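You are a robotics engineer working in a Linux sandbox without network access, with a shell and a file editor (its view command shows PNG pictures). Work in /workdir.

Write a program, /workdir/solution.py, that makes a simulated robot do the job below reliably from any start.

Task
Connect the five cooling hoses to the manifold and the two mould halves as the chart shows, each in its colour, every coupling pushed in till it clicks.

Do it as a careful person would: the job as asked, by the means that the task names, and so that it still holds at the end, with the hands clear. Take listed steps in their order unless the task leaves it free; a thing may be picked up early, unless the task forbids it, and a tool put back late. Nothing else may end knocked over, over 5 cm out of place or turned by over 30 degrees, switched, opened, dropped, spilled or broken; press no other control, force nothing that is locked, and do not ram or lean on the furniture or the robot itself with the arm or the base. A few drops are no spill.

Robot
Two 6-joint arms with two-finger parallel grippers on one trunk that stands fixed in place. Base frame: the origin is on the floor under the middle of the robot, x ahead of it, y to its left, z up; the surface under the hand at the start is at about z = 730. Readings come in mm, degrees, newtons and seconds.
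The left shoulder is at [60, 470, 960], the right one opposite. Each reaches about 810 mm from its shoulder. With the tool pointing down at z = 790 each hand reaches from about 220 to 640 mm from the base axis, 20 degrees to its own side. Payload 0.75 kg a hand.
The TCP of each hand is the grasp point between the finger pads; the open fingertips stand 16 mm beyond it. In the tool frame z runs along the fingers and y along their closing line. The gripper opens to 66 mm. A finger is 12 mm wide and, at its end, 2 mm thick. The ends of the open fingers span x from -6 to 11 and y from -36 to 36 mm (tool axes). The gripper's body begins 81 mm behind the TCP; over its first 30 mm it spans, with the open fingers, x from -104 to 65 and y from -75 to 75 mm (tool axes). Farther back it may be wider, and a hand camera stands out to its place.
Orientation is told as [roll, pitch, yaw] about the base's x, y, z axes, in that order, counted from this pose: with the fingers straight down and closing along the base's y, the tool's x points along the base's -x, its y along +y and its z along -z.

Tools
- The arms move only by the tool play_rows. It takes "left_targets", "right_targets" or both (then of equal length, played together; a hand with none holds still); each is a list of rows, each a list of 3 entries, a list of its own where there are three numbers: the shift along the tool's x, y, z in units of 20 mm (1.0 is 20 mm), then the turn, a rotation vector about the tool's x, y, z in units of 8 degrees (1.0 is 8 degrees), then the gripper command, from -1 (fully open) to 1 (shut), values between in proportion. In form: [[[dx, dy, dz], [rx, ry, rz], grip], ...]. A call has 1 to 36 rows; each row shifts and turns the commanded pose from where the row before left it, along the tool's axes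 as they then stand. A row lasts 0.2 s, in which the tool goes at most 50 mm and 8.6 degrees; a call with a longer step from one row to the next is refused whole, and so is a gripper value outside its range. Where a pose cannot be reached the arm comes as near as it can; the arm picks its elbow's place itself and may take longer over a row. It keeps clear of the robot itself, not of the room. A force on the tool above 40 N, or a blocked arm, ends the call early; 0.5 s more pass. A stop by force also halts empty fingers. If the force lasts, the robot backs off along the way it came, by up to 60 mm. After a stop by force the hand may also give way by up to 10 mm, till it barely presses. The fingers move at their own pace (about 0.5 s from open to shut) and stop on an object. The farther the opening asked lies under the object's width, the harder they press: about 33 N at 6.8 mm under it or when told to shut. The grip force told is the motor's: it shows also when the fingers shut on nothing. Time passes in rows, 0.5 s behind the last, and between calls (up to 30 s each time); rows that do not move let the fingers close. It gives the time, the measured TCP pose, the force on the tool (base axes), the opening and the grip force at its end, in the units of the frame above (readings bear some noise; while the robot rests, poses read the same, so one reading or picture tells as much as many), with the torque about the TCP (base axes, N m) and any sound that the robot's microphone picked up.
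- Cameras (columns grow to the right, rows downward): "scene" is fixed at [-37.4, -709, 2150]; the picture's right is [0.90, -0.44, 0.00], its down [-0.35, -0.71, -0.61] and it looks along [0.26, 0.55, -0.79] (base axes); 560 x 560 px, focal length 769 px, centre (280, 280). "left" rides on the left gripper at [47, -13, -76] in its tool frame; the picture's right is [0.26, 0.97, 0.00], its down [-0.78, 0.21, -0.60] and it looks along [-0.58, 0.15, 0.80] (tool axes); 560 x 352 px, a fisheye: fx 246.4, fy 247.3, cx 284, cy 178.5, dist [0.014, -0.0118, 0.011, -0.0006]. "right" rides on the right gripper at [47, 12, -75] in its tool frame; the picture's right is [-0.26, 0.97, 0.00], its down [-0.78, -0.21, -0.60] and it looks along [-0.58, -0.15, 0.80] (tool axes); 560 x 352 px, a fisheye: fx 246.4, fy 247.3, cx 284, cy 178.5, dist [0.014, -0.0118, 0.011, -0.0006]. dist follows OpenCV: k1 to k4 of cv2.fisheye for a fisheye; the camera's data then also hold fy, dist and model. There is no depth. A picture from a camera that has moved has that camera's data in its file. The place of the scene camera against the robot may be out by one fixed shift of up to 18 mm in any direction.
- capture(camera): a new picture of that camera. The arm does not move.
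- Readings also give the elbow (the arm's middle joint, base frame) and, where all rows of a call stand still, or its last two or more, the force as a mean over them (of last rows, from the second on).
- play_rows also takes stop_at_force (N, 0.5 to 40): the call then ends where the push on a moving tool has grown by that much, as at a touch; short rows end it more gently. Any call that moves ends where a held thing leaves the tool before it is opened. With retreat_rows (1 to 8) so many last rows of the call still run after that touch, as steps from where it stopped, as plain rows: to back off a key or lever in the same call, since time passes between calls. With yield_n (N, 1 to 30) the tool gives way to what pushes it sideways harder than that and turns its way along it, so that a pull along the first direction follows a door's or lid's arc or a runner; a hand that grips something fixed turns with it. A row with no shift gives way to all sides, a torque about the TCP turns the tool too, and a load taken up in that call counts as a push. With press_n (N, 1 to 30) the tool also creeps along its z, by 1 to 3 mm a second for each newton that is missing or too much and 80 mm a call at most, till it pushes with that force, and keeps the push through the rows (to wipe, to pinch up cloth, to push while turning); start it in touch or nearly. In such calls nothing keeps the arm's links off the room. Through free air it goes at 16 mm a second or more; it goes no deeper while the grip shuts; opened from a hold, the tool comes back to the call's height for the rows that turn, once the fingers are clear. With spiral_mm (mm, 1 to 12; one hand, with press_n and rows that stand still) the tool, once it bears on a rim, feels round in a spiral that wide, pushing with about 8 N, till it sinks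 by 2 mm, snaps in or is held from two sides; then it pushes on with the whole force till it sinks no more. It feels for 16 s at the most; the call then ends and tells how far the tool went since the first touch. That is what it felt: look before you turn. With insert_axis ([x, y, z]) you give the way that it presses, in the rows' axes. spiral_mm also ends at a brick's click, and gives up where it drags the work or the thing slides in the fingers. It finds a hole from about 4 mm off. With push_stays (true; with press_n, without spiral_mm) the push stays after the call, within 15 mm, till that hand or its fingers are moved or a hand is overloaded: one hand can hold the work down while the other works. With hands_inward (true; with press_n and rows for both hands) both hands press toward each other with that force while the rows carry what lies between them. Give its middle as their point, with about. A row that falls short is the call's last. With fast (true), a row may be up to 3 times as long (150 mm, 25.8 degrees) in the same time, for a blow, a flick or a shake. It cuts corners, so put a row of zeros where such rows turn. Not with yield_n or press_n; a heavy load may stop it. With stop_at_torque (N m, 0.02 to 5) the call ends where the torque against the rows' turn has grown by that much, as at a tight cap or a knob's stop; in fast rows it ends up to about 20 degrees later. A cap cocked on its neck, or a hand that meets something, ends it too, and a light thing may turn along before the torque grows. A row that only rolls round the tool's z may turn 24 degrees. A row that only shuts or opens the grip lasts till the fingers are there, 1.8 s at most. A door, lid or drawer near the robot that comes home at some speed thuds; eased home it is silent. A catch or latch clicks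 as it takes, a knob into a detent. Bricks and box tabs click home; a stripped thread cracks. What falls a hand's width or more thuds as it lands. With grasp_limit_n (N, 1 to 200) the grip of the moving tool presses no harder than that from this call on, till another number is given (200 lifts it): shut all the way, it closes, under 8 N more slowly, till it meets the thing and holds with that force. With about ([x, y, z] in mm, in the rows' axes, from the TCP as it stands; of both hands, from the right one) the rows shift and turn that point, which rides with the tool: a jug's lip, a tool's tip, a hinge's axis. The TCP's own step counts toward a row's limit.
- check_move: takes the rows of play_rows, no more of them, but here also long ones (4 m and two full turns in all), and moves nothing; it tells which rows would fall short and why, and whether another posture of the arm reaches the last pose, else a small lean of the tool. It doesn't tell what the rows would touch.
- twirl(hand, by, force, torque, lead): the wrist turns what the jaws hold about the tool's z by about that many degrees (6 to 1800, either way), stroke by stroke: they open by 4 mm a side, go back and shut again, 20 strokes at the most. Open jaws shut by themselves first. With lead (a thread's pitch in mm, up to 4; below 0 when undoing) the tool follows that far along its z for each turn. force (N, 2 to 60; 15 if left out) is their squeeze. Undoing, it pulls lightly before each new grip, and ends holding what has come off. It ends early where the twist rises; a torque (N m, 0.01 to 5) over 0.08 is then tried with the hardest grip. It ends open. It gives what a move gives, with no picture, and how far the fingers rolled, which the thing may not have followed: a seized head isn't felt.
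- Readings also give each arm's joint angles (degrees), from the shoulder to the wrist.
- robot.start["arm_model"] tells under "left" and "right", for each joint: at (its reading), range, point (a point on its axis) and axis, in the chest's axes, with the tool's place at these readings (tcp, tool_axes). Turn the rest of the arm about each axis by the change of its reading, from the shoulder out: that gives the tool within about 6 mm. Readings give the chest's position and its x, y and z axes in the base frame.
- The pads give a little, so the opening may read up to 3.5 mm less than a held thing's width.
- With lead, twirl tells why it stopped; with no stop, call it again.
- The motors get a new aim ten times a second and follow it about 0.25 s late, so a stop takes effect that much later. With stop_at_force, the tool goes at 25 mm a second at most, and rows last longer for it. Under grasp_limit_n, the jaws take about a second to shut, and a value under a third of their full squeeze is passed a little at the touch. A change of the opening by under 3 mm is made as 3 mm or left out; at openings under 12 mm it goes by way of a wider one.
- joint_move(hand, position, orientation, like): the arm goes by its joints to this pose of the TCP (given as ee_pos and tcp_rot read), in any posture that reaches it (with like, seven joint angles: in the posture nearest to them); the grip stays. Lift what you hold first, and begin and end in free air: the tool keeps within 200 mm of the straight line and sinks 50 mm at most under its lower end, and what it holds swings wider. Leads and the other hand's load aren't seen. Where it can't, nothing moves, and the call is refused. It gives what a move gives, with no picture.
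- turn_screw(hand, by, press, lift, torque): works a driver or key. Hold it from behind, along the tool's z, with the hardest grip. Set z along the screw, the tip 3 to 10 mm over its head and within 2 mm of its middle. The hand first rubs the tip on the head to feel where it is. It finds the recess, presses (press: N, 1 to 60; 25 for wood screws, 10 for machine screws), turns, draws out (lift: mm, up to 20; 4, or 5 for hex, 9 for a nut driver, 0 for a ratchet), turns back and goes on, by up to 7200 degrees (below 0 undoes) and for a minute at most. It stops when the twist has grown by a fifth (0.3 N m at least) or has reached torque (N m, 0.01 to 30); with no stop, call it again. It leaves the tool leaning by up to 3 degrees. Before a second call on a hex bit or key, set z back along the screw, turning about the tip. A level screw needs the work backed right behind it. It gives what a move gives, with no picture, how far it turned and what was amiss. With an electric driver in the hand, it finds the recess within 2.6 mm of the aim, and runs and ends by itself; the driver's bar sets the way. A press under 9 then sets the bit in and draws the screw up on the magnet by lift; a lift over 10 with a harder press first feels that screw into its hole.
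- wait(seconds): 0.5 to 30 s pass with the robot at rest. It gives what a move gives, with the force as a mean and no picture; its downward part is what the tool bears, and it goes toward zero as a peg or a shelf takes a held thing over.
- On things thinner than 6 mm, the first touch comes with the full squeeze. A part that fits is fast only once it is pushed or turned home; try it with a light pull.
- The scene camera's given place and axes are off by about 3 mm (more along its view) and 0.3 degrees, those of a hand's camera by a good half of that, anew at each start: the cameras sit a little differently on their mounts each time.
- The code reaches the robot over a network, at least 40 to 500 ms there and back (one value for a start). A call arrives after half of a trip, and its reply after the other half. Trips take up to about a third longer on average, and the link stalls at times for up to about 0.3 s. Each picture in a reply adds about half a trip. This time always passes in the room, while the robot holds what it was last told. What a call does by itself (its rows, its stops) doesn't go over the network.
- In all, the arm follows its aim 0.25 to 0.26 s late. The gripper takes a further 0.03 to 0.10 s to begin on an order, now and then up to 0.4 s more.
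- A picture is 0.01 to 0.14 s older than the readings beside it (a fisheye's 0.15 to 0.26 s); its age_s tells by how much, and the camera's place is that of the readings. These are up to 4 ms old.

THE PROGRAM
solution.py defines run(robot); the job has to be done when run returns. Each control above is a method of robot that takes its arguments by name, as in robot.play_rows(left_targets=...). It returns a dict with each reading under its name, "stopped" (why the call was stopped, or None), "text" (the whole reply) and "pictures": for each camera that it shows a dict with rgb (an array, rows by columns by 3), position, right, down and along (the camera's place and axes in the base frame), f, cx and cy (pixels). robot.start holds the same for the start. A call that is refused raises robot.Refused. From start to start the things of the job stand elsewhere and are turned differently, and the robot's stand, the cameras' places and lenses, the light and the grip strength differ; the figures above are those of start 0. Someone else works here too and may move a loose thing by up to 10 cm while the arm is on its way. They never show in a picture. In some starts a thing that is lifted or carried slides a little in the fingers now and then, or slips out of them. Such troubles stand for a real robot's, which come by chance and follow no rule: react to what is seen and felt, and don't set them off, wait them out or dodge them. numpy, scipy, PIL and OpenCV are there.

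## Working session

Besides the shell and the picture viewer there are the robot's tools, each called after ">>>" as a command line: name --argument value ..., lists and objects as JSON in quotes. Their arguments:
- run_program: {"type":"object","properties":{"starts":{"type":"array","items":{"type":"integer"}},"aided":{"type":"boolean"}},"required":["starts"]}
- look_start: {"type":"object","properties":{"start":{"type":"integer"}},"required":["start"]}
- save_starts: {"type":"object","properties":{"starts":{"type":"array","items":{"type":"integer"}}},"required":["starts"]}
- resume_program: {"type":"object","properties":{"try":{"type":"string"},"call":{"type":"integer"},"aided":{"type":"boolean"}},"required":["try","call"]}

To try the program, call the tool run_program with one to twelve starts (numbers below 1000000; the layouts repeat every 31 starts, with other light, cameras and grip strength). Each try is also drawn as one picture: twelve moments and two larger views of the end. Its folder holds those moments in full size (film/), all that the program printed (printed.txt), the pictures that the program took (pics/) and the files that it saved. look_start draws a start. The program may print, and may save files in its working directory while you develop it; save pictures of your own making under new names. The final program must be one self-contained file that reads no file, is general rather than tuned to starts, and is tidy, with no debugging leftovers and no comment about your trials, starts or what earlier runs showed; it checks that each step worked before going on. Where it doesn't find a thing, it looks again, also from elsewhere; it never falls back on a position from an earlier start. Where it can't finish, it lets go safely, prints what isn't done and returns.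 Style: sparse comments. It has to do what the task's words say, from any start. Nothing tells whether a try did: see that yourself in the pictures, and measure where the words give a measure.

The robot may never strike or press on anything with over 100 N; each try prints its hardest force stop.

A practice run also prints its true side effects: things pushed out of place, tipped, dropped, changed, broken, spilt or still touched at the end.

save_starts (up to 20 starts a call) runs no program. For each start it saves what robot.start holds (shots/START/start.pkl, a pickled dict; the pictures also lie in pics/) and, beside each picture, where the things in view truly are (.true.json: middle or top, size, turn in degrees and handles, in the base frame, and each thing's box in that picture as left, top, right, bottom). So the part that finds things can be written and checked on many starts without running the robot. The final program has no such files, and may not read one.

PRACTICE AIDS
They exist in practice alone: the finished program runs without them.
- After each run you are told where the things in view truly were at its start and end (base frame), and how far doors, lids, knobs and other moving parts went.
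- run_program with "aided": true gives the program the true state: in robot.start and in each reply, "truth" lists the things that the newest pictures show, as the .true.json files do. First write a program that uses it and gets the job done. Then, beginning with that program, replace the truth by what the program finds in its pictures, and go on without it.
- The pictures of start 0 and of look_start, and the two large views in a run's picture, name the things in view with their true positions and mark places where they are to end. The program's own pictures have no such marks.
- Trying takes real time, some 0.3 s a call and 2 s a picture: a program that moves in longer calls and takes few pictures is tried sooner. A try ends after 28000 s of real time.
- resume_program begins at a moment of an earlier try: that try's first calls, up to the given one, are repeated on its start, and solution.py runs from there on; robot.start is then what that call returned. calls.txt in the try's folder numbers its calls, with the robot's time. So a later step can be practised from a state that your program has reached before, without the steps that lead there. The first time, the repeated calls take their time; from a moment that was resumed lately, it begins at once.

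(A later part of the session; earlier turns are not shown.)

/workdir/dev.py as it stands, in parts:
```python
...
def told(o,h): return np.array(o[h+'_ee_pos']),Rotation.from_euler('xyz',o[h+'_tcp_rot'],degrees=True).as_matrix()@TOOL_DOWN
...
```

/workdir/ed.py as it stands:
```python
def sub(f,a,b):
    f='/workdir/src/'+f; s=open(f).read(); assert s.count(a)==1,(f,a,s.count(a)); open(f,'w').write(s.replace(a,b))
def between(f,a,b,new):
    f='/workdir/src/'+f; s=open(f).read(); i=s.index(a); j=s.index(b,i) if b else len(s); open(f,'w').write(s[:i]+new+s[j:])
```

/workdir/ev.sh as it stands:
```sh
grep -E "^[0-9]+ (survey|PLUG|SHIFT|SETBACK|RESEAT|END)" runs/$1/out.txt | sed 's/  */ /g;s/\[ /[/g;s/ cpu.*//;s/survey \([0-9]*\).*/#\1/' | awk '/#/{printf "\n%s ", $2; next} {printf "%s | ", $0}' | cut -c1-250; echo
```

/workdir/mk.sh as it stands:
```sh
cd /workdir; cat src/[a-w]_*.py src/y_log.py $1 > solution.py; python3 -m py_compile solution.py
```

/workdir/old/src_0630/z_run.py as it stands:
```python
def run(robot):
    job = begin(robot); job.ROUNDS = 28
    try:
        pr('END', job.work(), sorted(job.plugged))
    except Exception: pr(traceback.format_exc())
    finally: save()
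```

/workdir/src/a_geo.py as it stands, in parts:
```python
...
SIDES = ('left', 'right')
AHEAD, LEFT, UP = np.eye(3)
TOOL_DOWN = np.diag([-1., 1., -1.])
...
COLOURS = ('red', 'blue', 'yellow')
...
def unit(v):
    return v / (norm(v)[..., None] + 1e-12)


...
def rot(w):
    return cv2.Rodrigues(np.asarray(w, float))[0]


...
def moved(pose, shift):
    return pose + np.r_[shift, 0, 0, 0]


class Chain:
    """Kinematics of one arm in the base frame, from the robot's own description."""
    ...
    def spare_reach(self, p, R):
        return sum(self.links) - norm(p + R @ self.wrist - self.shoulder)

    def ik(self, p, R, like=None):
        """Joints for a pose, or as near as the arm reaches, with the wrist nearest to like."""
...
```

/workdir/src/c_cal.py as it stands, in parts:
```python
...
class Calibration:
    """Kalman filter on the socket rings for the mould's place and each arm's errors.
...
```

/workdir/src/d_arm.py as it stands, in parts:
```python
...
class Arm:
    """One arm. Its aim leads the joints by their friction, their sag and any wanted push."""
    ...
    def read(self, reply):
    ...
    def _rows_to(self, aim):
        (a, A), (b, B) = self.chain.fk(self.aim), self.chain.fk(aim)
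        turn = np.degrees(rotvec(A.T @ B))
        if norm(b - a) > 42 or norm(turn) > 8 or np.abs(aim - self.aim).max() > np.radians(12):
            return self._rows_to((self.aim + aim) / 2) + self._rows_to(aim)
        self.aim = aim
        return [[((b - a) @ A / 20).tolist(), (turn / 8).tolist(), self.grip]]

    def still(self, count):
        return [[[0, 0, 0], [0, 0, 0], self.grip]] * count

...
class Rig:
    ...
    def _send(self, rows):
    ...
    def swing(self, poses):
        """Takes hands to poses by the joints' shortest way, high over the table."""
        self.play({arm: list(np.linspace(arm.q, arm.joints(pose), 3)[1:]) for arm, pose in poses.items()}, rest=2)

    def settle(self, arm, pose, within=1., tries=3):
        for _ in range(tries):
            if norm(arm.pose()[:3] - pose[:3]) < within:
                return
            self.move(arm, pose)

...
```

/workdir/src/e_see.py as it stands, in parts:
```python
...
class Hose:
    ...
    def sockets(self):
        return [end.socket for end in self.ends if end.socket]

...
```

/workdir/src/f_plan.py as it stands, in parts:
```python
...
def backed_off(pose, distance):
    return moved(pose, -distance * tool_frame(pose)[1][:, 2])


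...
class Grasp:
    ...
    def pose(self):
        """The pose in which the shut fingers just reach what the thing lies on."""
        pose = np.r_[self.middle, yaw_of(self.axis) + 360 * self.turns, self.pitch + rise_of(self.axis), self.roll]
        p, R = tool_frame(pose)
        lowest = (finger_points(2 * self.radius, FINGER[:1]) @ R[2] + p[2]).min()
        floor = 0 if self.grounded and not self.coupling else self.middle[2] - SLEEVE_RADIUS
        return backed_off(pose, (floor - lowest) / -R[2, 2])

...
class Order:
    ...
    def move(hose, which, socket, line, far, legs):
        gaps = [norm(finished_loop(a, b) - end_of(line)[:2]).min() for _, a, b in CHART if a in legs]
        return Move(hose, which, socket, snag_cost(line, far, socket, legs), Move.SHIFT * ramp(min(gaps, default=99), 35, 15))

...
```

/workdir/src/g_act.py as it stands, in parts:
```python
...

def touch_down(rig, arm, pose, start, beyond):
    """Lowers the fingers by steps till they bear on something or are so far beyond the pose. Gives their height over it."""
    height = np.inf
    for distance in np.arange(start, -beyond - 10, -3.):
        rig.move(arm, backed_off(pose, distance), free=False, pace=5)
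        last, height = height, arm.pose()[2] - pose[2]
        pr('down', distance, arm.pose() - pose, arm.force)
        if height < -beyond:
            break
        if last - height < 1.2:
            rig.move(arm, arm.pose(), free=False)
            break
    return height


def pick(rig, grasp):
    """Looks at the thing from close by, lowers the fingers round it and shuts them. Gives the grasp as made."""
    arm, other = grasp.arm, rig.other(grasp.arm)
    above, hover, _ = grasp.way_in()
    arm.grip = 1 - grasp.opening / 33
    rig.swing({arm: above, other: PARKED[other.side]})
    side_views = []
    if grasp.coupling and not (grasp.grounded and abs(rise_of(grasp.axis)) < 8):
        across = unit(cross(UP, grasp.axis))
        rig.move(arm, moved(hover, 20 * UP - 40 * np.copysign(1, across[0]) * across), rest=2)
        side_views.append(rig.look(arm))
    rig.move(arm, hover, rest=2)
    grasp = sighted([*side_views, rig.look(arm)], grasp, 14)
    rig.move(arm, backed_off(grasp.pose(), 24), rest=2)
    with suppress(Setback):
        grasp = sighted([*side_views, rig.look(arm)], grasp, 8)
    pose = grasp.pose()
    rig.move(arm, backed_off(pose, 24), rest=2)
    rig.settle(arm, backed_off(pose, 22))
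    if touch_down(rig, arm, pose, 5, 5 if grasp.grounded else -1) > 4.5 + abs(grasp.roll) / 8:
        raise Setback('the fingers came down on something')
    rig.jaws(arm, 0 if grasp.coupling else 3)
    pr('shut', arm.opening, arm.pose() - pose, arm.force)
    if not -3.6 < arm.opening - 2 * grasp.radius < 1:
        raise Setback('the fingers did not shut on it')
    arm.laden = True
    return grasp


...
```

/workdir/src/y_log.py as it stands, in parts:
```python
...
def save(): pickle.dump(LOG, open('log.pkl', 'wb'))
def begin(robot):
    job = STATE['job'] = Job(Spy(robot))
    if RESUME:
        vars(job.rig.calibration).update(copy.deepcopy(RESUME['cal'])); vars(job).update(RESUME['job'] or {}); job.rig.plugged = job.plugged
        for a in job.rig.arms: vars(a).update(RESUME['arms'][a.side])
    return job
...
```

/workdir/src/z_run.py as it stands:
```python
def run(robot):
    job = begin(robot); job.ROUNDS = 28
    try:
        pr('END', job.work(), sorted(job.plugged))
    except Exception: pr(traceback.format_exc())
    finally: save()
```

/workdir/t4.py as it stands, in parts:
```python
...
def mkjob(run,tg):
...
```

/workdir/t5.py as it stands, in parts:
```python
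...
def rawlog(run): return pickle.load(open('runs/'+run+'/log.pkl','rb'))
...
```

View /workdir/v/a.png

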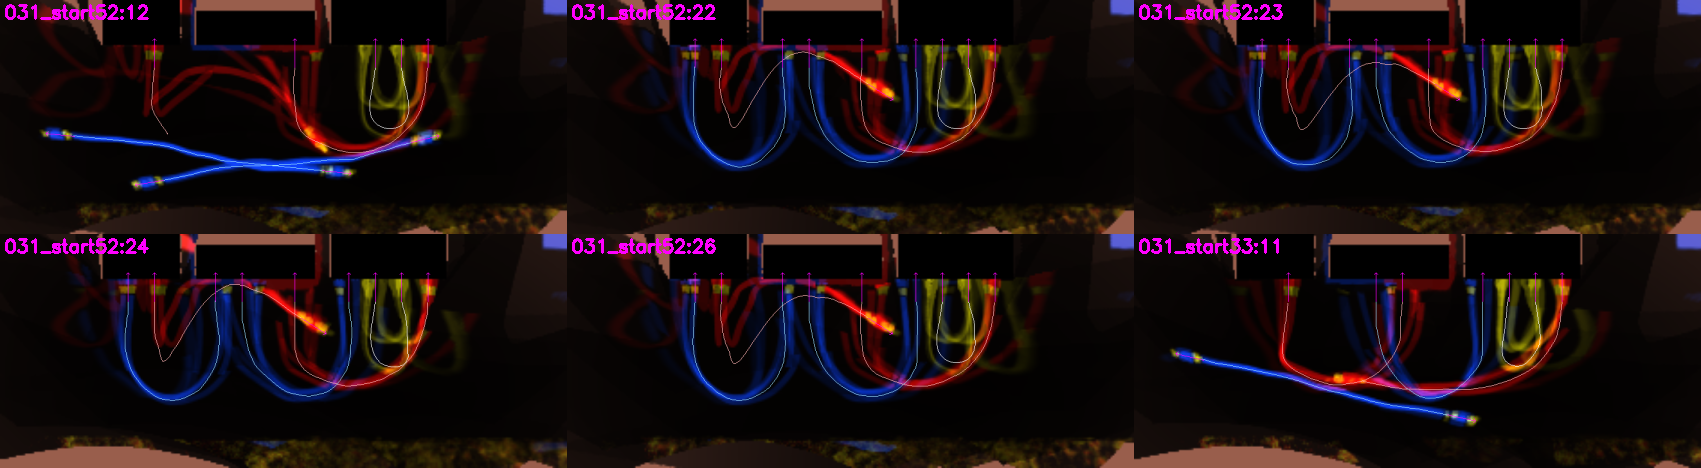

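```bash
cd /workdir && cat > /tmp/t21.py <<'EOF'
exec(open('t4.py').read().split("if __name__=='__main__':\n  ims")[0])
pr=lambda *a:None
for run in sys.argv[1:]:
    txt=open('runs/%s/out.txt'%run).read().split('\n'); old={}; k=None
    for l in txt:
        w=l.split()
        if len(w)>2 and w[1]=='survey': k=w[2]; old[k]=[]
        elif len(w)>2 and w[1] in COLOURS and w[2] in('True','False'): old[k].append((w[1],len(re.findall(r' m\d',l))))
    for k in old:
        try: job=mkjob(run,k)
        except Exception as e: print(run,k,'err',e); continue
        new=[(h.colour,len(h.ends)) for h in job.hoses if len(h.sockets())<2]
        if sorted(new)!=sorted(old[k]): print(run,k,old[k],new,flush=True)
    print(run,'done',len(old),flush=True)
EOF
(timeout 560 python3 /tmp/t21.py 031_start33 031_start55 031_start59 > /tmp/a.txt 2>&1 &) ; timeout 560 python3 /tmp/t21.py 031_start32 031_start34 > /tmp/b.txt 2>&1; sleep 60; cat /tmp/a.txt /tmp/b.txt; for r in 33 55 59 32 34; do echo == $r; sh ev.sh 031_start$r | sed 's/\[[^]]*\]//g'; done
```

```text
031_start33 done 15
031_start55 done 16
031_start32 done 14
031_start34 done 13
== 33

#1 28 PLUG yellow E right  30.0 | 
#2 72 PLUG yellow D left  30.0 | 
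#3 130 PLUG red B left  30.0 | 
#4 173 SHIFT red 3 left False  13.0 by  175 to  | 
#5 207 PLUG red 3 left  30.0 | 
#6 252 PLUG blue C left  30.0 | 
#7 297 PLUG blue 2 left  30.0 | 
#8 342 PLUG red F right  30.0 | 
#9 386 SHIFT red 4 left False  17.0 by  93 to  | 
#10 420 PLUG red 4 left  30.0 | 459 SETBACK the coupling did not click | 470 RESEAT 4  | 
#11 491 SHIFT red 4 right False  22.0 by  103 to  | 
#12 535 SHIFT red 4 left False  13.0 by  153 to  | 
#13 570 PLUG red 4 left  30.0 | 
#14 615 PLUG blue 1 left  30.0 | 
#15 659 PLUG blue A left  30.0 | 702 END True  | 

== 55

#1 28 PLUG blue A left  30.0 | 
#2 96 PLUG blue 1 left  30.0 | 
#3 152 PLUG blue C left  30.0 | 
#4 198 PLUG blue 2 left  30.0 | 
#5 243 SHIFT yellow E left False  22.0 by  108 to  | 
#6 276 PLUG yellow E right  30.0 | 
#7 322 PLUG yellow D right  30.0 | 337 SETBACK the fingers did not shut on it | 
#8 360 SHIFT yellow D right False  22.0 by  120 to  | 
#9 391 PLUG yellow D right  30.0 | 403 SETBACK the fingers came down on something | 
#10 426 PLUG yellow D left  30.0 | 
#11 487 PLUG red 3 left  30.0 | 
#12 533 PLUG red B left  30.0 | 
#13 580 SHIFT red F left False  22.0 by  138 to  | 
#14 614 PLUG red F right  25.0 | 
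#15 687 SHIFT red 4 left False  22.0 by  101 to  | 
#16 723 PLUG red 4 left  30.0 | 766 END True  | 

== 59

#1 26 PLUG yellow E left  30.0 | 
#2 73 PLUG yellow D left  30.0 | 86 SETBACK the fingers did not shut on it | 
#3 103 SHIFT yellow D right False  17.0 by  85 to  | 
#4 138 SHIFT yellow D right False  22.0 by  105 to  | 155 SETBACK the hose is caught | 
#5 172 PLUG yellow D right  25.0 | 193 SETBACK the coupling slipped out | 
#6 210 PLUG red B left  30.0 | 
#7 255 SHIFT red 3 left False  13.0 by  85 to  | 
#8 289 PLUG red 3 left  30.0 | 
#9 332 SHIFT yellow D right False  22.0 by  138 to  | 
#10 362 PLUG yellow D right  30.0 | 
#11 425 PLUG blue C left  30.0 | 
#12 472 PLUG blue 2 left  30.0 | 
#13 519 PLUG blue A left  25.0 | 
#14 562 PLUG blue 1 left  30.0 | 
#15 608 SHIFT red F right True  30.0 by  85 to  | 
#16 645 PLUG red F right  25.0 | 
#17 691 PLUG red 4 left  30.0 | 733 END True  | 

== 32

#1 28 PLUG yellow E left  30.0 | 
#2 91 PLUG yellow D left  30.0 | 
#3 135 PLUG red F right  30.0 | 
#4 191 PLUG red 4 left  30.0 | 201 SETBACK the fingers did not shut on it | 
#5 218 PLUG red 4 left  30.0 | 229 SETBACK the fingers did not shut on it | 
#6 246 SHIFT red 4 right False  22.0 by  175 to  | 
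#7 279 PLUG red 4 left  30.0 | 
#8 333 PLUG blue 2 left  25.0 | 
#9 388 PLUG blue C left  30.0 | 
#10 436 PLUG red B left  30.0 | 
#11 490 SHIFT red 3 left False  17.0 by  175 to  | 
#12 525 PLUG red 3 left  30.0 | 
#13 568 PLUG blue A left  30.0 | 
#14 615 PLUG blue 1 left  30.0 | 657 END True  | 

== 34

#1 26 PLUG yellow E left  30.0 | 48 SETBACK the coupling slipped out | 
#2 62 PLUG yellow E left  30.0 | 
#3 110 PLUG yellow D right  30.0 | 126 SETBACK the fingers came down on something | 
#4 143 PLUG yellow D left  30.0 | 
#5 191 SHIFT red F left False  22.0 by  85 to  | 
#6 227 PLUG red B left  30.0 | 
#7 273 PLUG red 3 left  25.0 | 
#8 320 PLUG red F right  30.0 | 
#9 390 PLUG red 4 left  30.0 | 
#10 435 PLUG blue C right  30.0 | 
#11 494 PLUG blue 2 left  21.0 | 
#12 538 PLUG blue A left  30.0 | 
#13 583 PLUG blue 1 left  30.0 | 626 END True  | 
```

```bash
cd /workdir && cat sh.sh; for a in "55 322 337" "55 391 403" "59 73 86" "32 191 201" "32 218 229" "34 110 126" "34 26 48" "59 172 193"; do set -- $a; echo "== $a"; sh sh.sh 031_start$1 $2 $3 | grep -v -E "option|survey|seated|  (red|blue) " | cut -c1-190; done; cat /tmp/a.txt
```

```text
# sh.sh run from to
awk -v a=$2 -v b=$3 '$1>=a && $1<=b' runs/$1/out.txt | grep -vE "^[0-9]+ +(option|red|blue|yellow|seated|survey)" | sed 's/; the commanded.*//;s/  */ /g;s/\[ /[/g' | cut -c1-190
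== 55 322 337
322 PLUG yellow D right [-129.2 -268.7 12.4 74.6 18.6 14. ] 30.0 cpu 128
325 hover [-127. -263.1 7.6] [1.4 1. -2.5] 73 -8 m 1.06 TRUE [-4.8 3.5 0.7] tilt 77
327 hover [-126.7 -261.7 7.7] [0.3 1.5 0.1] 73 -9 m 1.01 TRUE [-5.1 2. 0.6] tilt 77
332 down 5.0 [3.1 -0.2 12.1 0. 0.7 -0. ] [-4. -8. 2.8]
333 down 2.0 [3.2 0. 6.9 -0.1 0.7 0.1] [-5.3 -10.6 1.8]
334 down -1.0 [2.9 1.2 4.4 -0.1 0.7 0.1] [-6.5 -13.3 1.9]
335 down -4.0 [2.8 3.5 3.5 -0. 0.9 0.1] [-4.7 -9.6 3.3]
337 shut 0.0 [4.1 6.8 9.1 0.2 1.5 0.1] [-1. -3.1 1.2]
337 SETBACK the fingers did not shut on it
== 55 391 403
391 PLUG yellow D right [-108.6 -278.8 10.5 76.7 13.9 0. ] 30.0 cpu 159
396 hover [-107.4 -273.6 9.8] [0.3 1.6 -0.6] 75 -14 m 1.07 TRUE [-4.2 3. -1.7] tilt 75
398 hover [-106.8 -272.8 9. ] [0.6 0.8 -0.8] 75 -13 m 1.04 TRUE [-4.9 2.2 -0.9] tilt 75
401 down 5.0 [2.7 0.3 9.9 0. 0.5 -0.4] [-5.7 -11. 2.3]
402 down 2.0 [3.5 2.1 9. 0.1 0.8 -0.5] [-3.4 -5.8 2.2]
403 SETBACK the fingers came down on something
== 59 73 86
73 PLUG yellow D left [-167.1 -257.8 13.1 93.5 7.2 20. ] 30.0 cpu 50
78 hover [-168.8 -256.3 9.4] [-0.9 -2.5 -1.2] 96 -10 m 1.07 TRUE [4.7 2. 1. ] tilt 80
80 hover [-168.7 -256.6 10.3] [0.1 -0.3 0.9] 97 -11 m 1.06 TRUE [4.7 2.3 0.1] tilt 80
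82 down 5.0 [3.4 -2.7 5. 0.1 0.1 -0.1] [1. 0. 2.]
83 down 2.0 [2.3 -2.9 3.5 -0. -0. -0.2] [3.5 -3. -0.2]
84 down -1.0 [2.6 -3.2 3.2 0.1 -0.1 -0.3] [0.4 -0.6 -0.3]
86 shut 0.0 [5.1 -5.5 7.1 0.3 -0.5 -0.7] [0. -0.6 1.6]
86 SETBACK the fingers did not shut on it
== 32 191 201
191 PLUG red 4 left [-144.1 -139.4 13. 76.2 20.8 20. ] 30.0 cpu 74
194 hover [-142.8 -137.7 12.5] [1.1 -3.5 2.2] 78 -3 m 1.06 TRUE [-1.4 4.5 -4.6] tilt 89
196 hover [-142.8 -139.3 14.2] [0. -1.7 1.8] 79 -5 m 1.06 TRUE [-1.6 6.2 -6.4] tilt 89
198 down 5.0 [2.9 -3.4 7.1 0.1 -0.4 -0.2] [0.4 -2.1 1.3]
199 down 2.0 [1.9 -2.6 4.4 0. -0.5 -0.2] [0.5 -0.9 2.2]
200 down -1.0 [0.8 -1.3 0.5 -0.1 -0.5 -0.3] [1.9 -1.2 1.7]
201 shut 0.0 [1.1 -1.7 1.5 -0.3 -0.5 -0.6] [1.5 -1.6 2.6]
201 SETBACK the fingers did not shut on it
== 32 218 229
218 PLUG red 4 left [-147.3 -137.2 12.2 78.4 19.5 14. ] 30.0 cpu 91
221 hover [-146.3 -134.1 12.7] [0.5 -1.7 2.4] 81 -4 m 1.06 TRUE [-1. 3. -5.] tilt 88
223 hover [-145.9 -136.3 13.6] [0.3 -2.1 0.9] 81 -4 m 1.06 TRUE [-1.3 5.2 -6.1] tilt 88
226 down 5.0 [0.2 -2. 4.7 -0.2 -0.1 -0.1] [1.8 -1.2 2. ]
227 down 2.0 [-0.5 -0.4 2. -0.2 0. -0. ] [0.5 -1.5 3. ]
228 down -1.0 [-0.4 0.2 -0.8 -0.2 -0.1 -0.1] [0.7 -1.5 2.3]
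229 shut 0.0 [2.3 -0.6 3.8 -0.1 -0.3 -0.7] [-1.6 0.4 11.3]
229 SETBACK the fingers did not shut on it
== 34 110 126
110 PLUG yellow D right [-96.7 -264.7 17.6 55.8 31.6 7. ] 30.0 cpu 75
115 hover [-95.6 -262.6 14.9] [-1.5 -2. -1.1] 55 -4 m 1.07 TRUE [-5.2 2.2 -1.5] tilt 86
117 hover [-95.5 -262.6 14.9] [0. 0. -0.1] 55 -4 m 1.06 TRUE [-5.2 2.2 -1.4] tilt 86
122 down 5.0 [1.3 -0.5 12.7 0.2 0.8 -0.1] [-6.1 -10. 3.1]
123 down 2.0 [2.1 1.4 11. 0.1 0.9 -0.4] [-6.5 -10.7 3.6]
124 down -1.0 [2. 2.9 7.1 0.2 0.7 -0.1] [-6.5 -9.4 2.5]
125 down -4.0 [3.6 5.5 7.9 0.2 1. -0.2] [-2.1 -4.7 1.8]
126 SETBACK the fingers came down on something
== 34 26 48
26 PLUG yellow E left [-58.4 -465.4 10.8 -98.1 30.4 20. ] 30.0 cpu 31
29 hover [-60.4 -480.4 8.9] [-1.7 -5. 0.6] -95 -0 m 0.99 TRUE [-7.2 0.6 -0.9] tilt 90
31 hover [-60.5 -479.3 8.9] [-0.1 1.2 -0. ] -95 1 m 1.05 TRUE [-6.8 -0.7 -0.9] tilt 90
36 down 5.0 [-1.1 0. 10.8 0.2 0.6 0.1] [-7.7 9.8 2.4]
37 down 2.0 [-0.8 -0.8 8.4 0.1 0.5 -0. ] [-7.7 7.3 3.4]
38 down -1.0 [0.3 -2.5 5.2 0.1 0.5 -0. ] [-7.6 10.1 3.4]
39 down -4.0 [1.3 -4.2 2.2 0.1 0.5 -0. ] [-7. 10.9 2.8]
40 down -7.0 [2.8 -6.9 2.5 -0. 0.6 0.1] [-9.1 12. 4.9]
42 shut 12.8 [4.1 -9.6 7.1 0.3 1.1 0.1] [-3.7 3.4 1.1]
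43 carry 0 [-0.8 -0.5 -1.7] [6.2 -9.5 -4.8] 12.5
44 ** stopped in row 5 (left hand): the held thing left the tool
44 carry 1 [3.2 -0.7 7.5] [5. -6.5 0.4] 0.0
45 carry 2 [-3. -0. -2.4] [8.4 -11.4 -2. ] 0.0
46 carry 3 [0.3 0.2 0.7] [6.8 -9.7 -3.6] 0.0
48 SETBACK the coupling slipped out
== 59 172 193
172 PLUG yellow D right [-169.9 -295.9 15.7 91.9 25.6 20. ] 25.0 cpu 115
175 hover [-172.3 -289.9 8.7] [-1. -3.4 -3. ] 95 -2 m 1.06 TRUE [5.1 3.1 1.1] tilt 87
177 hover [-171.3 -289.7 10.9] [1. 0.1 2.1] 95 -1 m 0.98 TRUE [4.1 3. -1. ] tilt 87
182 down 5.0 [2.7 -2.8 9.8 0.5 0.4 -0.4] [-6.6 -8.6 3.2]
183 down 2.0 [2.1 -0.3 7.5 0.5 0.5 -0.3] [-6.2 -8.9 3.1]
184 down -1.0 [2.8 1. 4.1 0.4 0.5 -0.3] [-6.4 -9.6 3.6]
185 down -4.0 [1.3 3.4 3.5 0.3 0.4 -0.7] [0.8 -1.3 2.4]
187 shut 14.3 [0.6 2.4 2.7 0.2 0. -0.5] [-4.9 -6.4 2. ]
188 ** stopped in row 6 (right hand): the held thing left the tool
188 carry 0 [-0.7 0.7 0.2] [-3.7 -5.2 1.1] 0.0
189 carry 1 [-0.6 0.1 -6.4] [6.1 8.1 -3.3] 0.0
190 carry 2 [0.6 -0.6 -0.9] [0.6 -1.3 0.3] 0.0
191 carry 3 [-3.6 0.7 1.9] [0.1 0.3 1.5] 0.0
193 SETBACK the coupling slipped out
031_start33 done 15
031_start55 done 16
```

```bash
cd /workdir && cat > t22.py <<'EOF'
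exec(open('t5.py').read().split("if __name__")[0])
np.set_printoptions(precision=2)
for a in sys.argv[1:]:
    run,side,c0,c1=a.split(':'); L=rawlog(run); st=L[0][2]; print('==',a)
    cal=Calibration({h:Chain(st['arm_model'][h],np.array(st['chest position'])) for h in SIDES}); last=None
    for i in range(int(c0),int(c1)+1):
        if L[i][0]=='capture': continue
        vars(cal).update(L[i][3]['cal']); arm=Arm(side,cal,L[i][2]); s=L[i][3]['arms'][side]; q=np.degrees(arm.q)
        print(i,'dq',(q-last)[:3] if last is not None else q[:3],'aim-q',(np.degrees(s['aim'])-q)[[0,1,2,4]],'lean',s['lean'][:3],'sag',np.degrees(s['sag'])[:3],'p',arm.pose()[:3].round(1),arm.force); last=q
EOF
python3 t22.py 031_start55:right:324:337 031_start55:right:395:403 031_start34:right:114:126 031_start34:left:28:42
```

```text
== 031_start55:right:324:337
324 dq [58.2  55.03 52.97] aim-q [-0.33  0.2   1.06 -0.66] lean [-1.  1.  1.] sag [-0.04 -0.18  0.19] p [-121.  -286.8   64.7] [0.6 0.9 2.4]
326 dq [ 1.02  5.   -3.06] aim-q [ 0.16  0.32 -0.25 -0.11] lean [ 1.  1. -1.] sag [-0.11 -0.32  0.78] p [-124.6 -278.2   29.2] [ -6.2 -11.1   2.3]
328 dq [ 0.12  2.38 -5.91] aim-q [ 0.21  0.14  0.32 -0.63] lean [ 1.  1. -1.] sag [-0.06 -0.2   0.03] p [-123.7 -274.5   33.2] [ -7.  -12.7   1.8]
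329 dq [0.17 0.03 0.12] aim-q [ 0.16  0.27  1.04 -0.43] lean [1. 1. 1.] sag [-0.01 -0.38  0.6 ] p [-123.5 -271.7   32.8] [1.  1.5 1.9]
330 dq [-0.01  0.47  0.16] aim-q [-0.32 -0.09  1.04 -0.38] lean [-1.  1.  1.] sag [-0.06 -0.25  0.76] p [-126.5 -273.8   27. ] [-3.4 -5.9  2.4]
331 dq [-0.01  0.16 -0.37] aim-q [-0.35 -1.64  1.41 -0.93] lean [-1. -1.  1.] sag [-0.1  -0.61  0.76] p [-125.2 -275.6   26.2] [ 4.3  8.2 -2.9]
332 dq [ 0.3   1.71 -2.32] aim-q [ 0.25  0.06  0.86 -1.05] lean [ 1.  1. -1.] sag [-0.13 -1.12  1.13] p [-124.5 -266.3   22.1] [-4.  -8.   2.8]
333 dq [-0.01  0.62 -0.2 ] aim-q [ 0.35 -0.02  0.53 -0.7 ] lean [ 1.  1. -1.] sag [-0.13 -1.12  1.13] p [-124.4 -266.    16.9] [ -5.3 -10.6   1.8]
334 dq [ 0.08  0.59 -0.71] aim-q [ 0.36 -0.07  0.69 -0.72] lean [ 1.  1. -1.] sag [-0.13 -1.12  1.13] p [-124.7 -264.8   14.4] [ -6.5 -13.3   1.9]
335 dq [ 0.11  0.57 -0.94] aim-q [ 0.34 -0.09  1.06 -0.87] lean [ 1.  1. -1.] sag [-0.13 -1.12  1.13] p [-124.8 -262.6   13.5] [-4.7 -9.6  3.3]
336 dq [ 0.01  0.18 -1.02] aim-q [ 0.08 -0.78  1.87 -1.6 ] lean [ 1.  1. -1.] sag [-0.13 -1.12  1.13] p [-124.2 -260.7   17.1] [ -7.1 -11.    0.7]
337 dq [-0.02 -0.12 -0.07] aim-q [ 0.1  -0.66  1.94 -1.38] lean [ 1.  1. -1.] sag [-0.13 -1.12  1.13] p [-123.5 -259.2   19.1] [-1.  -3.1  1.2]
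== 031_start55:right:395:403
395 dq [62.05 55.81 49.53] aim-q [-0.4   0.66 -0.58 -0.21] lean [-1.  1. -1.] sag [-0.23  0.25 -0.37] p [-111.9 -292.1   63. ] [ -6.8 -11.    1.5]
397 dq [ 0.6   7.34 -8.88] aim-q [ 0.12  0.91 -1.29  0.46] lean [ 1.  1. -1.] sag [-0.18  0.14 -0.3 ] p [-109.  -282.4   32.6] [ -6.6 -13.4   1.9]
399 dq [0.01 0.01 1.14] aim-q [-0.42 -1.26  0.6  -0.57] lean [-1. -1.  1.] sag [-0.1   0.39 -1.01] p [-111.  -281.5   27.1] [ 5.4 10.6 -3.9]
400 dq [-0.09 -1.13  1.63] aim-q [-0.42 -0.94  0.03 -0.31] lean [-1. -1.  1.] sag [-0.2  -0.74  0.32] p [-109.3 -282.    31. ] [ 2.9  4.8 -3.1]
401 dq [-0.01  3.01 -3.62] aim-q [ 0.12  0.36 -0.14 -0.38] lean [ 1.  1. -1.] sag [-0.2  -0.42 -0.25] p [-105.1 -276.    19. ] [ -5.7 -11.    2.3]
402 dq [ 0.01  0.43 -0.64] aim-q [ 0.13  0.47 -0.03 -0.29] lean [ 1.  1. -1.] sag [-0.2  -0.42 -0.25] p [-104.2 -274.3   18.1] [-3.4 -5.8  2.2]
403 dq [ 0.02  0.34 -0.73] aim-q [ 0.   -0.24  0.21 -0.86] lean [ 1.  1. -1.] sag [-0.2  -0.42 -0.25] p [-103.5 -274.2   18.2] [-2.6 -4.6  1.1]
== 031_start34:right:114:126
114 dq [54.8  50.17 66.11] aim-q [-0.03 -0.01  1.02 -0.56] lean [-1.  1.  1.] sag [ 0.17 -0.41  0.66] p [-107.9 -291.4   63.5] [0.5 0.1 2.3]
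116 dq [ 0.42  6.58 -8.45] aim-q [ 0.5   0.28 -0.31 -0.12] lean [ 1.  1. -1.] sag [ 0.19 -0.53  0.74] p [-103.4 -279.5   36.3] [-5.6 -9.3  2.8]
118 dq [ 0.08  0.66 -1.7 ] aim-q [ 0.52  0.2  -0.12 -0.4 ] lean [ 1.  1. -1.] sag [ 0.28 -0.24 -0.03] p [-103.1 -277.5   37.2] [ -6.7 -10.3   2. ]
119 dq [ 0.05  0.71 -1.2 ] aim-q [ 0.51 -0.17  0.75 -1.08] lean [ 1.  1. -1.] sag [ 0.3  -0.32  0.16] p [-101.3 -275.7   35.9] [ -6.1 -10.2   1.7]
120 dq [ 0.04 -0.08  0.8 ] aim-q [ 0.46 -1.51  1.39 -1.14] lean [ 1. -1.  1.] sag [ 0.29 -0.69  1.03] p [-103.4 -276.9   32.5] [ 6.2  8.  -3.2]
121 dq [-0.04 -0.1   0.68] aim-q [ 0.   -1.7   0.79 -0.63] lean [-1. -1.  1.] sag [ 0.24 -0.99  1.11] p [-103.9 -278.2   30.3] [ 4.5  6.5 -4.1]
122 dq [ 0.06  2.83 -5.15] aim-q [ 0.52  0.09  0.12 -0.37] lean [ 1.  1. -1.] sag [ 0.22 -1.18  0.51] p [ -96.9 -267.    29.2] [ -6.1 -10.    3.1]
123 dq [ 0.16  0.71 -1.09] aim-q [ 0.39  0.08  0.3  -0.44] lean [ 1.  1. -1.] sag [ 0.22 -1.18  0.51] p [ -96.  -265.1   27.5] [ -6.5 -10.7   3.6]
124 dq [-0.01  0.92 -1.13] aim-q [ 0.43 -0.13  0.51 -0.64] lean [ 1.  1. -1.] sag [ 0.22 -1.18  0.51] p [ -96.1 -263.6   23.6] [-6.5 -9.4  2.5]
125 dq [ 0.03  0.59 -1.26] aim-q [ 0.43  0.    0.81 -0.78] lean [ 1.  1. -1.] sag [ 0.22 -1.18  0.51] p [ -94.6 -261.    24.3] [-2.1 -4.7  1.8]
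126 dq [-0.    0.19 -0.39] aim-q [ 0.45 -0.85  0.62 -0.84] lean [ 1.  1. -1.] sag [ 0.22 -1.18  0.51] p [ -94.7 -260.5   24.2] [-3.1 -6.2 -0.6]
== 031_start34:left:28:42
28 dq [51.15 52.   65.82] aim-q [-0.27 -0.06  0.73 -0.59] lean [-1.  1.  1.] sag [-0.01 -0.78  0.41] p [ -68.9 -435.4   57.6] [-0.8  0.7  2.8]
30 dq [  3.26   7.84 -11.91] aim-q [ 0.06 -0.14 -0.22 -0.25] lean [ 1.  1. -1.] sag [-0.05 -0.58  0.45] p [ -70.5 -460.5   29.1] [-6.7  9.6  2.3]
32 dq [-0.86  0.03  0.59] aim-q [-0.05 -2.01  1.   -0.74] lean [-1. -1.  1.] sag [-0.16 -0.66  0.06] p [ -64.9 -455.9   25.8] [ 7.1 -9.5 -4.9]
33 dq [ 0.38 -0.42  0.48] aim-q [ 0.34 -1.97  0.61 -0.26] lean [ 1. -1.  1.] sag [ 0.17 -1.49  0.72] p [ -67.3 -459.2   28.9] [  8.9 -10.5  -5.1]
34 dq [-0.11 -0.06  0.02] aim-q [-0.03 -0.83 -0.37 -0.24] lean [-1.  1. -1.] sag [ 0.12 -1.45  0.33] p [ -67.4 -457.3   28.5] [-3.9  4.5 -1.1]
35 dq [ 0.19  0.05 -0.91] aim-q [ 0.3  -0.78  0.13 -0.61] lean [ 1.  1. -1.] sag [ 0.19 -1.35 -0.09] p [ -65.8 -460.8   33.4] [-4.6  6.   0.8]
36 dq [ 0.02  3.62 -5.  ] aim-q [ 0.27 -0.26  0.2  -0.61] lean [ 1.  1. -1.] sag [ 0.08 -1.3   0.41] p [ -61.8 -469.6   22.6] [-7.7  9.8  2.4]
37 dq [ 0.    0.65 -0.93] aim-q [ 0.28 -0.15  0.07 -0.81] lean [ 1.  1. -1.] sag [ 0.08 -1.3   0.41] p [ -61.5 -470.4   20.2] [-7.7  7.3  3.4]
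38 dq [ 0.01  0.98 -1.34] aim-q [ 0.29 -0.34  0.33 -0.86] lean [ 1.  1. -1.] sag [ 0.08 -1.3   0.41] p [ -60.4 -472.1   17. ] [-7.6 10.1  3.4]
39 dq [ 0.01  0.99 -1.4 ] aim-q [ 0.3  -0.52  0.59 -0.94] lean [ 1.  1. -1.] sag [ 0.08 -1.3   0.41] p [ -59.4 -473.8   14. ] [-7.  10.9  2.8]
40 dq [ 0.02  0.81 -1.63] aim-q [ 0.29 -0.51  1.05 -1.29] lean [ 1.  1. -1.] sag [ 0.08 -1.3   0.41] p [ -57.9 -476.6   14.3] [-9.1 12.   4.9]
41 dq [-0.01  0.13 -0.97] aim-q [ 0.31 -0.91  1.11 -1.23] lean [ 1.  1. -1.] sag [ 0.08 -1.3   0.41] p [ -56.2 -478.2   18.2] [-7.5 10.6  2.3]
42 dq [ 0.    0.05 -0.17] aim-q [ 0.31 -0.96  1.28 -1.26] lean [ 1.  1. -1.] sag [ 0.08 -1.3   0.41] p [ -56.6 -479.2   18.9] [-3.7  3.4  1.1]
```

```bash
cd /workdir && cat > src/z_c1.py <<'EOF'
def run(robot):
    job = begin(robot); rig = job.rig; left, arm = rig.arms
    np.set_printoptions(precision=2)
    def rep(t): pr(t, 'q', np.degrees(arm.q)[[0,1,2,4]], 'aim-q', np.degrees(arm.aim - arm.q)[[0,1,2,4]], arm.told[0], arm.force, '%.0f' % arm.chain.spare_reach(*arm.told))
    try:
        rig.swing({left: np.array([300, 420, 250, 0, 5, 0.]) - np.r_[0,0,0,0,0,0] if 0 else left.pose(), arm: arm.pose()})
        p0 = np.array([400., 90, 900]); R = rot(UP * np.radians(70)) @ rot(-LEFT * np.radians(18)) @ TOOL_DOWN
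        out = unit(np.array([340., 560, 0]))
        def go(p, rest=1):
            q = arm.chain.ik(p, R, arm.q)
            rows = sum((arm._rows_to(x) for x in np.linspace(arm.aim, q, 3)[1:]), [])
            rig._send({arm: rows + arm.still(rest)})
        rig.move(left, moved(left.pose(), (0, 100, 0)))
        go(p0 - 60 * out, 3); rep('start')
        for d in (-30, 0, 15):
            go(p0 + d * out); rep('to %d' % d)
            for _ in range(4):
                rig._send({arm: arm.still(1)}); rep('  still')
        for k in range(1, 7):
            go(p0 + (15 + k) * out - 3 * k * UP); rep('down')
        for _ in range(4):
            rig._send({arm: arm.still(1)}); rep('  still')
        go(p0 - 18 * UP); rep('in')
        for _ in range(4):
            rig._send({arm: arm.still(1)}); rep('  still')
    except Exception: pr(traceback.format_exc())
    finally: save()
EOF
sh mk.sh src/z_c1.py
```

```text
(no output)
```

>>> run_program --starts '[55]' --aided true

```text
start 55: the program ran to its end; ended at 36 s after 33 calls; force stops 0; side effects: none; picture: runs/032_start55/film.png
truly, at the start (base frame, mm): blue hose middle [225.0, 193.0, 734.0]; blue hose coupling middle [223.0, 427.0, 738.0], turned -179.0 degrees; blue hose coupling middle [230.0, -41.0, 738.0], turned 1.0 degrees; blue hose middle [289.0, 70.0, 734.0]; blue hose coupling middle [287.0, 304.0, 738.0], turned -179.0 degrees; blue hose coupling middle [293.0, -164.0, 738.0], turned 1.0 degrees; red hose middle [346.0, 277.0, 735.0]; red hose coupling middle [383.0, 508.0, 738.0], turned 171.0 degrees; red hose coupling middle [313.0, 45.0, 738.0], turned -8.0 degrees; red hose middle [431.0, 143.0, 735.0]; red hose coupling middle [423.0, 375.0, 738.0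], turned -170.0 degrees; red hose coupling middle [397.0, -87.0, 738.0], turned -14.0 degrees; yellow hose middle [404.0, 150.0, 738.0]; yellow hose coupling middle [372.0, 296.0, 738.0], turned -167.0 degrees; yellow hose coupling middle [446.0, 7.0, 738.0], turned 16.0 degrees; green riser block middle [360.0, -345.0, 755.0], turned -90.0 degrees
truly, at the end (base frame, mm): blue hose middle [225.0, 193.0, 734.0]; blue hose coupling middle [223.0, 427.0, 738.0], turned -179.0 degrees; blue hose coupling middle [230.0, -41.0, 738.0], turned 1.0 degrees; blue hose middle [289.0, 70.0, 734.0]; blue hose coupling middle [287.0, 304.0, 738.0], turned -179.0 degrees; blue hose coupling middle [293.0, -164.0, 738.0], turned 1.0 degrees; red hose middle [346.0, 277.0, 735.0]; red hose coupling middle [383.0, 508.0, 738.0], turned 171.0 degrees; red hose coupling middle [313.0, 45.0, 738.0], turned -8.0 degrees; red hose middle [431.0, 143.0, 735.0]; red hose coupling middle [423.0, 375.0, 738.0], turned -170.0 degrees; red hose coupling middle [397.0, -87.0, 738.0], turned -14.0 degrees; yellow hose middle [404.0, 150.0, 738.0]; yellow hose coupling middle [372.0, 296.0, 738.0], turned -167.0 degrees; yellow hose coupling middle [446.0, 7.0, 738.0], turned 16.0 degrees; hose chart middle [685.0, 73.0, 863.0], turned -88.0 degrees
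```

```bash
cd /workdir && cat runs/032_start55/out.txt
```

```text
3 start q [57.08 40.45 59.85 61.83] aim-q [ 0.36  0.19  0.85 -0.65] [372.8  38.3 906.6] [0.2 0.6 2.5] 54
4 to -30 q [57.1  48.67 45.44 68.39] aim-q [ 0.41  0.34 -0.26 -0.09] [387.7  61.3 902. ] [-2.1 -4.9 -0.7] 27
5   still q [57.17 48.68 45.41 68.2 ] aim-q [ 0.34  0.33 -0.23  0.11] [387.7  62.2 902.3] [-1.4 -2.7  1.5] 27
6   still q [57.17 48.68 45.42 68.18] aim-q [ 0.34  0.33 -0.25  0.13] [387.7  62.2 902.2] [-1.3 -2.2  1.3] 27
7   still q [57.19 48.69 45.42 68.17] aim-q [ 0.33  0.32 -0.24  0.14] [387.6  62.3 902.1] [-0.9 -3.3  0.8] 27
8   still q [57.2  48.78 45.23 68.36] aim-q [ 0.31  0.23 -0.06 -0.05] [387.5  62.3 902.1] [-0.7 -2.4  0.6] 26
9 to 0 q [57.25 60.25 23.39 78.81] aim-q [ 0.33  0.55 -0.75  0.22] [400.   82.4 900.5] [ -6.8 -11.9  -1.3] 3
10   still q [57.25 60.33 23.18 78.95] aim-q [ 0.33  0.47 -0.54  0.08] [399.9  82.5 900.8] [ -6.6 -11.7  -1. ] 3
11   still q [57.26 60.41 22.99 79.05] aim-q [ 0.32  0.38 -0.35 -0.02] [399.9  82.6 900.9] [ -7.1 -12.3  -0.9] 3
12   still q [57.27 60.44 22.93 79.08] aim-q [ 0.31  0.36 -0.29 -0.05] [399.8  82.7 900.9] [-6.8 -9.1 -1.2] 3
13   still q [57.27 60.52 22.78 79.15] aim-q [ 0.3   0.28 -0.14 -0.12] [399.8  82.8 900.9] [ -5.7 -10.6  -0.5] 3
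14 to 15 q [57.27 60.82 22.64 79.1 ] aim-q [ 0.34  0.27  0.   -0.37] [399.9  83.2 898.4] [-5.1 -9.5 -0.7] 3
15   still q [57.29 60.88 22.64 79.04] aim-q [ 0.32  0.21  0.   -0.31] [399.8  83.3 897.8] [-5.3 -9.9 -0.3] 3
16   still q [57.29 60.88 22.64 79.04] aim-q [ 0.32  0.21  0.   -0.31] [399.8  83.4 897.8] [-7.  -9.4 -1.7] 3
17   still q [57.33 60.88 22.64 79.02] aim-q [ 0.28  0.21  0.   -0.29] [399.7  83.5 897.8] [-5.3 -9.   0.1] 3
18   still q [57.3 61.  22.5 79.1] aim-q [ 0.31  0.09  0.14 -0.37] [399.7  83.6 897.9] [-5.1 -8.5 -0.4] 3
19 down q [57.33 60.97 22.77 78.41] aim-q [ 0.28  0.41 -0.13  0.03] [400.2  84.9 896.6] [-0.9 -2.9  1.3] 3
20 down q [57.3 61.4 22.4 78.4] aim-q [ 0.31  0.27  0.24 -0.24] [400.4  85.1 894.2] [-3.8 -6.5  0.8] 3
21 down q [57.3 62.6 21.  78.9] aim-q [ 0.31 -0.64  1.64 -1.03] [401.   86.2 888.8] [ -6.6 -10.2  -1.1] 2
22 down q [57.4 62.7 21.9 77.8] aim-q [ 0.21 -0.46  0.74 -0.22] [401.4  86.8 883.4] [2.8 5.4 0.6] 3
23 down q [57.4 62.9 21.5 78. ] aim-q [ 0.22 -0.37  1.14 -0.7 ] [401.3  86.9 883. ] [ -6.5 -10.8  -0.3] 3
24 down q [57.4 63.  21.4 77.7] aim-q [ 0.22 -0.18  1.24 -0.69] [401.7  87.9 882.2] [-1.8 -3.2  1.8] 3
25   still q [57.4 63.  21.4 77.7] aim-q [ 0.22 -0.18  1.24 -0.69] [401.6  87.9 882.1] [-1.5 -3.7  0.9] 3
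26   still q [57.4 63.  21.4 77.7] aim-q [ 0.22 -0.18  1.24 -0.69] [401.6  88.  881.9] [-1.3 -3.3  0.5] 3
27   still q [57.4 63.1 21.4 77.7] aim-q [ 0.22 -0.28  1.24 -0.69] [401.5  88.  881.8] [-1.3 -4.   1.6] 3
28   still q [57.4 63.1 21.4 77.7] aim-q [ 0.22 -0.28  1.24 -0.69] [401.5  88.  881.7] [-2.9 -2.7  0.4] 2
29 in q [57.4 63.1 21.5 77.7] aim-q [ 0.18 -0.64  1.14 -0.33] [401.4  87.7 881.4] [1.  1.3 0.3] 3
30   still q [57.4 63.1 21.5 77.7] aim-q [ 0.18 -0.64  1.14 -0.33] [401.3  87.7 881.3] [ 0.9  1.  -0.7] 3
31   still q [57.4 63.  21.6 77.7] aim-q [ 0.18 -0.54  1.04 -0.33] [401.3  87.7 881.2] [ 2.   3.  -0.3] 3
32   still q [57.4 63.  21.6 77.7] aim-q [ 0.18 -0.54  1.04 -0.33] [401.2  87.7 881.1] [1.9 3.8 0.3] 3
33   still q [57.4 63.  21.8 77.7] aim-q [ 0.18 -0.54  0.84 -0.33] [401.   87.5 880.5] [3.4 6.8 0.7] 3
```

```bash
cd /workdir && cat > st10.py <<'EOF'
import glob,re,sys,numpy as np
np.set_printoptions(linewidth=200,suppress=True,precision=1)
R=[]
for f in sorted(sum((glob.glob('runs/%s_*/out.txt'%a) for a in sys.argv[1:]),[])):
    cur=None
    for l in open(f):
        w=l.split(); n=[float(x) for x in re.findall(r'-?\d+\.?\d*',l)]
        if len(w)<2: continue
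        if w[1] in('PLUG','SHIFT'):
            p=[float(x) for x in re.search(r'\[([^]]*)\]',l).group(1).split()]; side=w[4]
            sh=np.array([-450,100 if side=='left' else -840]); cur=dict(f=f[5:16],call=w[0],kind=w[1]+('' if w[1]=='PLUG' else w[5]),p=p,side=side,reach=np.hypot(*(np.array(p[:2])-sh)),d=[],shut=None); R.append(cur)
        elif w[1]=='down' and cur: cur['d'].append(n[1:])
        elif w[1]=='shut' and cur: cur['shut']=n[1:]
R=[r for r in R if r['d']]
for lo,hi in((0,400),(400,500),(500,600),(600,900)):
    S=[r for r in R if lo<=r['reach']<hi]; T=[r for r in S if r['shut']]
    print(lo,hi,len(S),'first',np.percentile([r['d'][0][3] for r in S],[10,50,90]),'last',np.percentile([r['d'][-1][3] for r in S],[10,50,90]),'rise',np.percentile([r['shut'][3]-r['d'][-1][3] for r in T],[10,50,90]),'fail',len(S)-len(T),sum(r['shut'][0]<3 for r in T))
for r in R:
    if not r['shut'] or r['shut'][0]<3 or r['shut'][3]>4.5: print(r['f'],r['call'],r['kind'],r['side'],'%.0f'%r['reach'],np.array(r['p'][2:]),'h',np.array(r['d'])[:,3],'Fz',np.array(r['d'])[:,-1],r['shut'] and r['shut'][:4])
EOF
python3 st10.py 029 030 031
```

```text
0 400 83 first [4.2 5.2 6.3] last [-2.4 -0.5  1.6] rise [-0.5  0.   0.4] fail 2 4
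400 500 111 first [4.2 5.6 7.8] last [-2.5 -0.2  2.8] rise [-0.7  0.   0.4] fail 6 3
500 600 69 first [3.6 5.1 8. ] last [-2.7 -0.3  1.6] rise [-0.9  0.   0.3] fail 3 0
600 900 31 first [ 3.8  5.2 10.2] last [-1.9  0.6  3.5] rise [-0.2  0.2  2. ] fail 3 1
029_start50 718 SHIFTFalse left 409 [55.6  8.  16.  13. ] h [ 5.   1.6 -1.9] Fz [2.3 2.9 2.9] [2.7, 1.0, 0.7, -1.6]
029_start50 792 SHIFTFalse left 346 [  62.3 -131.9   32.1   13. ] h [5.  2.6 0.4] Fz [3.  2.6 2.5] [2.2, 0.9, -2.2, -0.3]
029_start50 843 SHIFTFalse left 356 [  60.7 -146.3   28.    13. ] h [ 4.3  1.9 -0.9] Fz [1.9 1.9 2.7] [2.0, -1.0, -0.3, -1.4]
029_start54 202 PLUG right 651 [14.1 91.3 23.7  0. ] h [4.6 4.5] Fz [3.9 4.6] None
029_start54 290 PLUG left 464 [10.9 52.3 16.7 -7. ] h [7.7 7.5] Fz [10.  15.1] None
029_start54 788 PLUG left 407 [ 7.9 66.8 17.5  0. ] h [8.9 7.3 6.  5.8] Fz [ 5.6  7.2 13.9 15.6] None
029_start54 824 PLUG left 406 [ 9.4 66.5 20.8  0. ] h [8.5 7.1 6.3] Fz [ 6.5  9.3 14.1] None
029_start54 858 PLUG left 405 [11.  66.9 21.4 -7. ] h [6.7 6. ] Fz [ 7.1 12.4] None
029_start54 891 PLUG left 405 [ 9.4 66.7 21.5  0. ] h [7.1 6.1] Fz [ 7.4 13.2] None
029_start67 95 PLUG left 482 [11.8 84.6 17.8  7. ] h [7.1 6.7] Fz [4.7 7.1] None
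029_start68 107 SHIFTFalse right 551 [ 14.2 115.4   6.7   0. ] h [6.7 5.6] Fz [ 1.  -1.2] None
029_start68 136 SHIFTFalse right 540 [ 18.9 121.    7.5   0. ] h [6.9 6.5] Fz [0.6 2.7] None
029_start68 627 PLUG right 473 [ 15.6 -94.9  -1.    0. ] h [5.9 4.3 3.9] Fz [ 2.2 -0.5  0.8] [14.3, 7.4, 8.2, 4.8]
029_start68 838 PLUG right 519 [  9.5 -29.8  22.8   0. ] h [5.7 5.2] Fz [ 2.9 -0.5] None
030_start33 175 PLUG left 594 [ 12.1 -93.3  21.5  20. ] h [4.8 4.5] Fz [4.6 6.9] [14.2, -2.9, -2.2, 4.6]
030_start33 411 SHIFTFalse left 260 [  23.3 -180.     4.   -13. ] h [10.3  9.4] Fz [2.1 2.2] None
030_start33 587 PLUG right 482 [ 12.6 -81.   22.   20. ] h [5.4 2.4 0.2] Fz [2.8 2.8 2.5] [0.0, -0.8, 0.8, -0.4]
030_start42 26 PLUG left 297 [13.4 92.  20.   0. ] h [6.3 5.7] Fz [11.8 24.9] None
031_start32 191 PLUG left 388 [13.  76.2 20.8 20. ] h [7.1 4.4 0.5] Fz [1.3 2.2 1.7] [0.0, 1.1, -1.7, 1.5]
031_start32 218 PLUG left 385 [12.2 78.4 19.5 14. ] h [ 4.7  2.  -0.8] Fz [2.  3.  2.3] [0.0, 2.3, -0.6, 3.8]
031_start34 26 PLUG left 688 [ 10.8 -98.1  30.4  20. ] h [10.8  8.4  5.2  2.2  2.5] Fz [2.4 3.4 3.4 2.8 4.9] [12.8, 4.1, -9.6, 7.1]
031_start34 110 PLUG right 675 [17.6 55.8 31.6  7. ] h [12.7 11.   7.1  7.9] Fz [3.1 3.6 2.5 1.8] None
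031_start55 322 PLUG right 655 [12.4 74.6 18.6 14. ] h [12.1  6.9  4.4  3.5] Fz [2.8 1.8 1.9 3.3] [0.0, 4.1, 6.8, 9.1]
031_start55 391 PLUG right 657 [10.5 76.7 13.9  0. ] h [9.9 9. ] Fz [2.3 2.2] None
031_start59 73 PLUG left 456 [13.1 93.5  7.2 20. ] h [5.  3.5 3.2] Fz [ 2.  -0.2 -0.3] [0.0, 5.1, -5.5, 7.1]
```

```bash
cd /workdir && cat > /tmp/e1.py <<'EOF'
exec(open('/workdir/ed.py').read())
sub('g_act.py', "def touch_down(rig, arm, pose, start, beyond):", "def touch_down(rig, arm, pose, beyond):")
sub('g_act.py', """    height = np.inf
    for distance in np.arange(start, -beyond - 10, -3.):
""", """    rig.move(arm, backed_off(pose, 14))
    height, stalls = np.inf, 0
    for distance in np.arange(5, -beyond - 10, -3.):
""")
sub('g_act.py', """        if height < -beyond:
            break
        if last - height < 1.2:
""", """        stalls = stalls + 1 if last - height < 1.2 else 0
        if height < -beyond:
            break
        if stalls >= (1 if arm.force[2] > 4 else 2):
""")
sub('g_act.py', "touch_down(rig, arm, pose, 5, 5 if grasp.grounded else -1)", "touch_down(rig, arm, pose, 5 if grasp.grounded else .5)")
sub('g_act.py', "rig.settle(arm, backed_off(pose, 22))", "rig.settle(arm, backed_off(pose, 22), tries=2)")
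EOF
python3 /tmp/e1.py; grep -n touch_down src/*.py; sh mk.sh src/z_run.py
```

```text
src/g_act.py:27:def touch_down(rig, arm, pose, beyond):
src/g_act.py:63:    if touch_down(rig, arm, pose, 5 if grasp.grounded else .5) > 4.5 + abs(grasp.roll) / 8:
```

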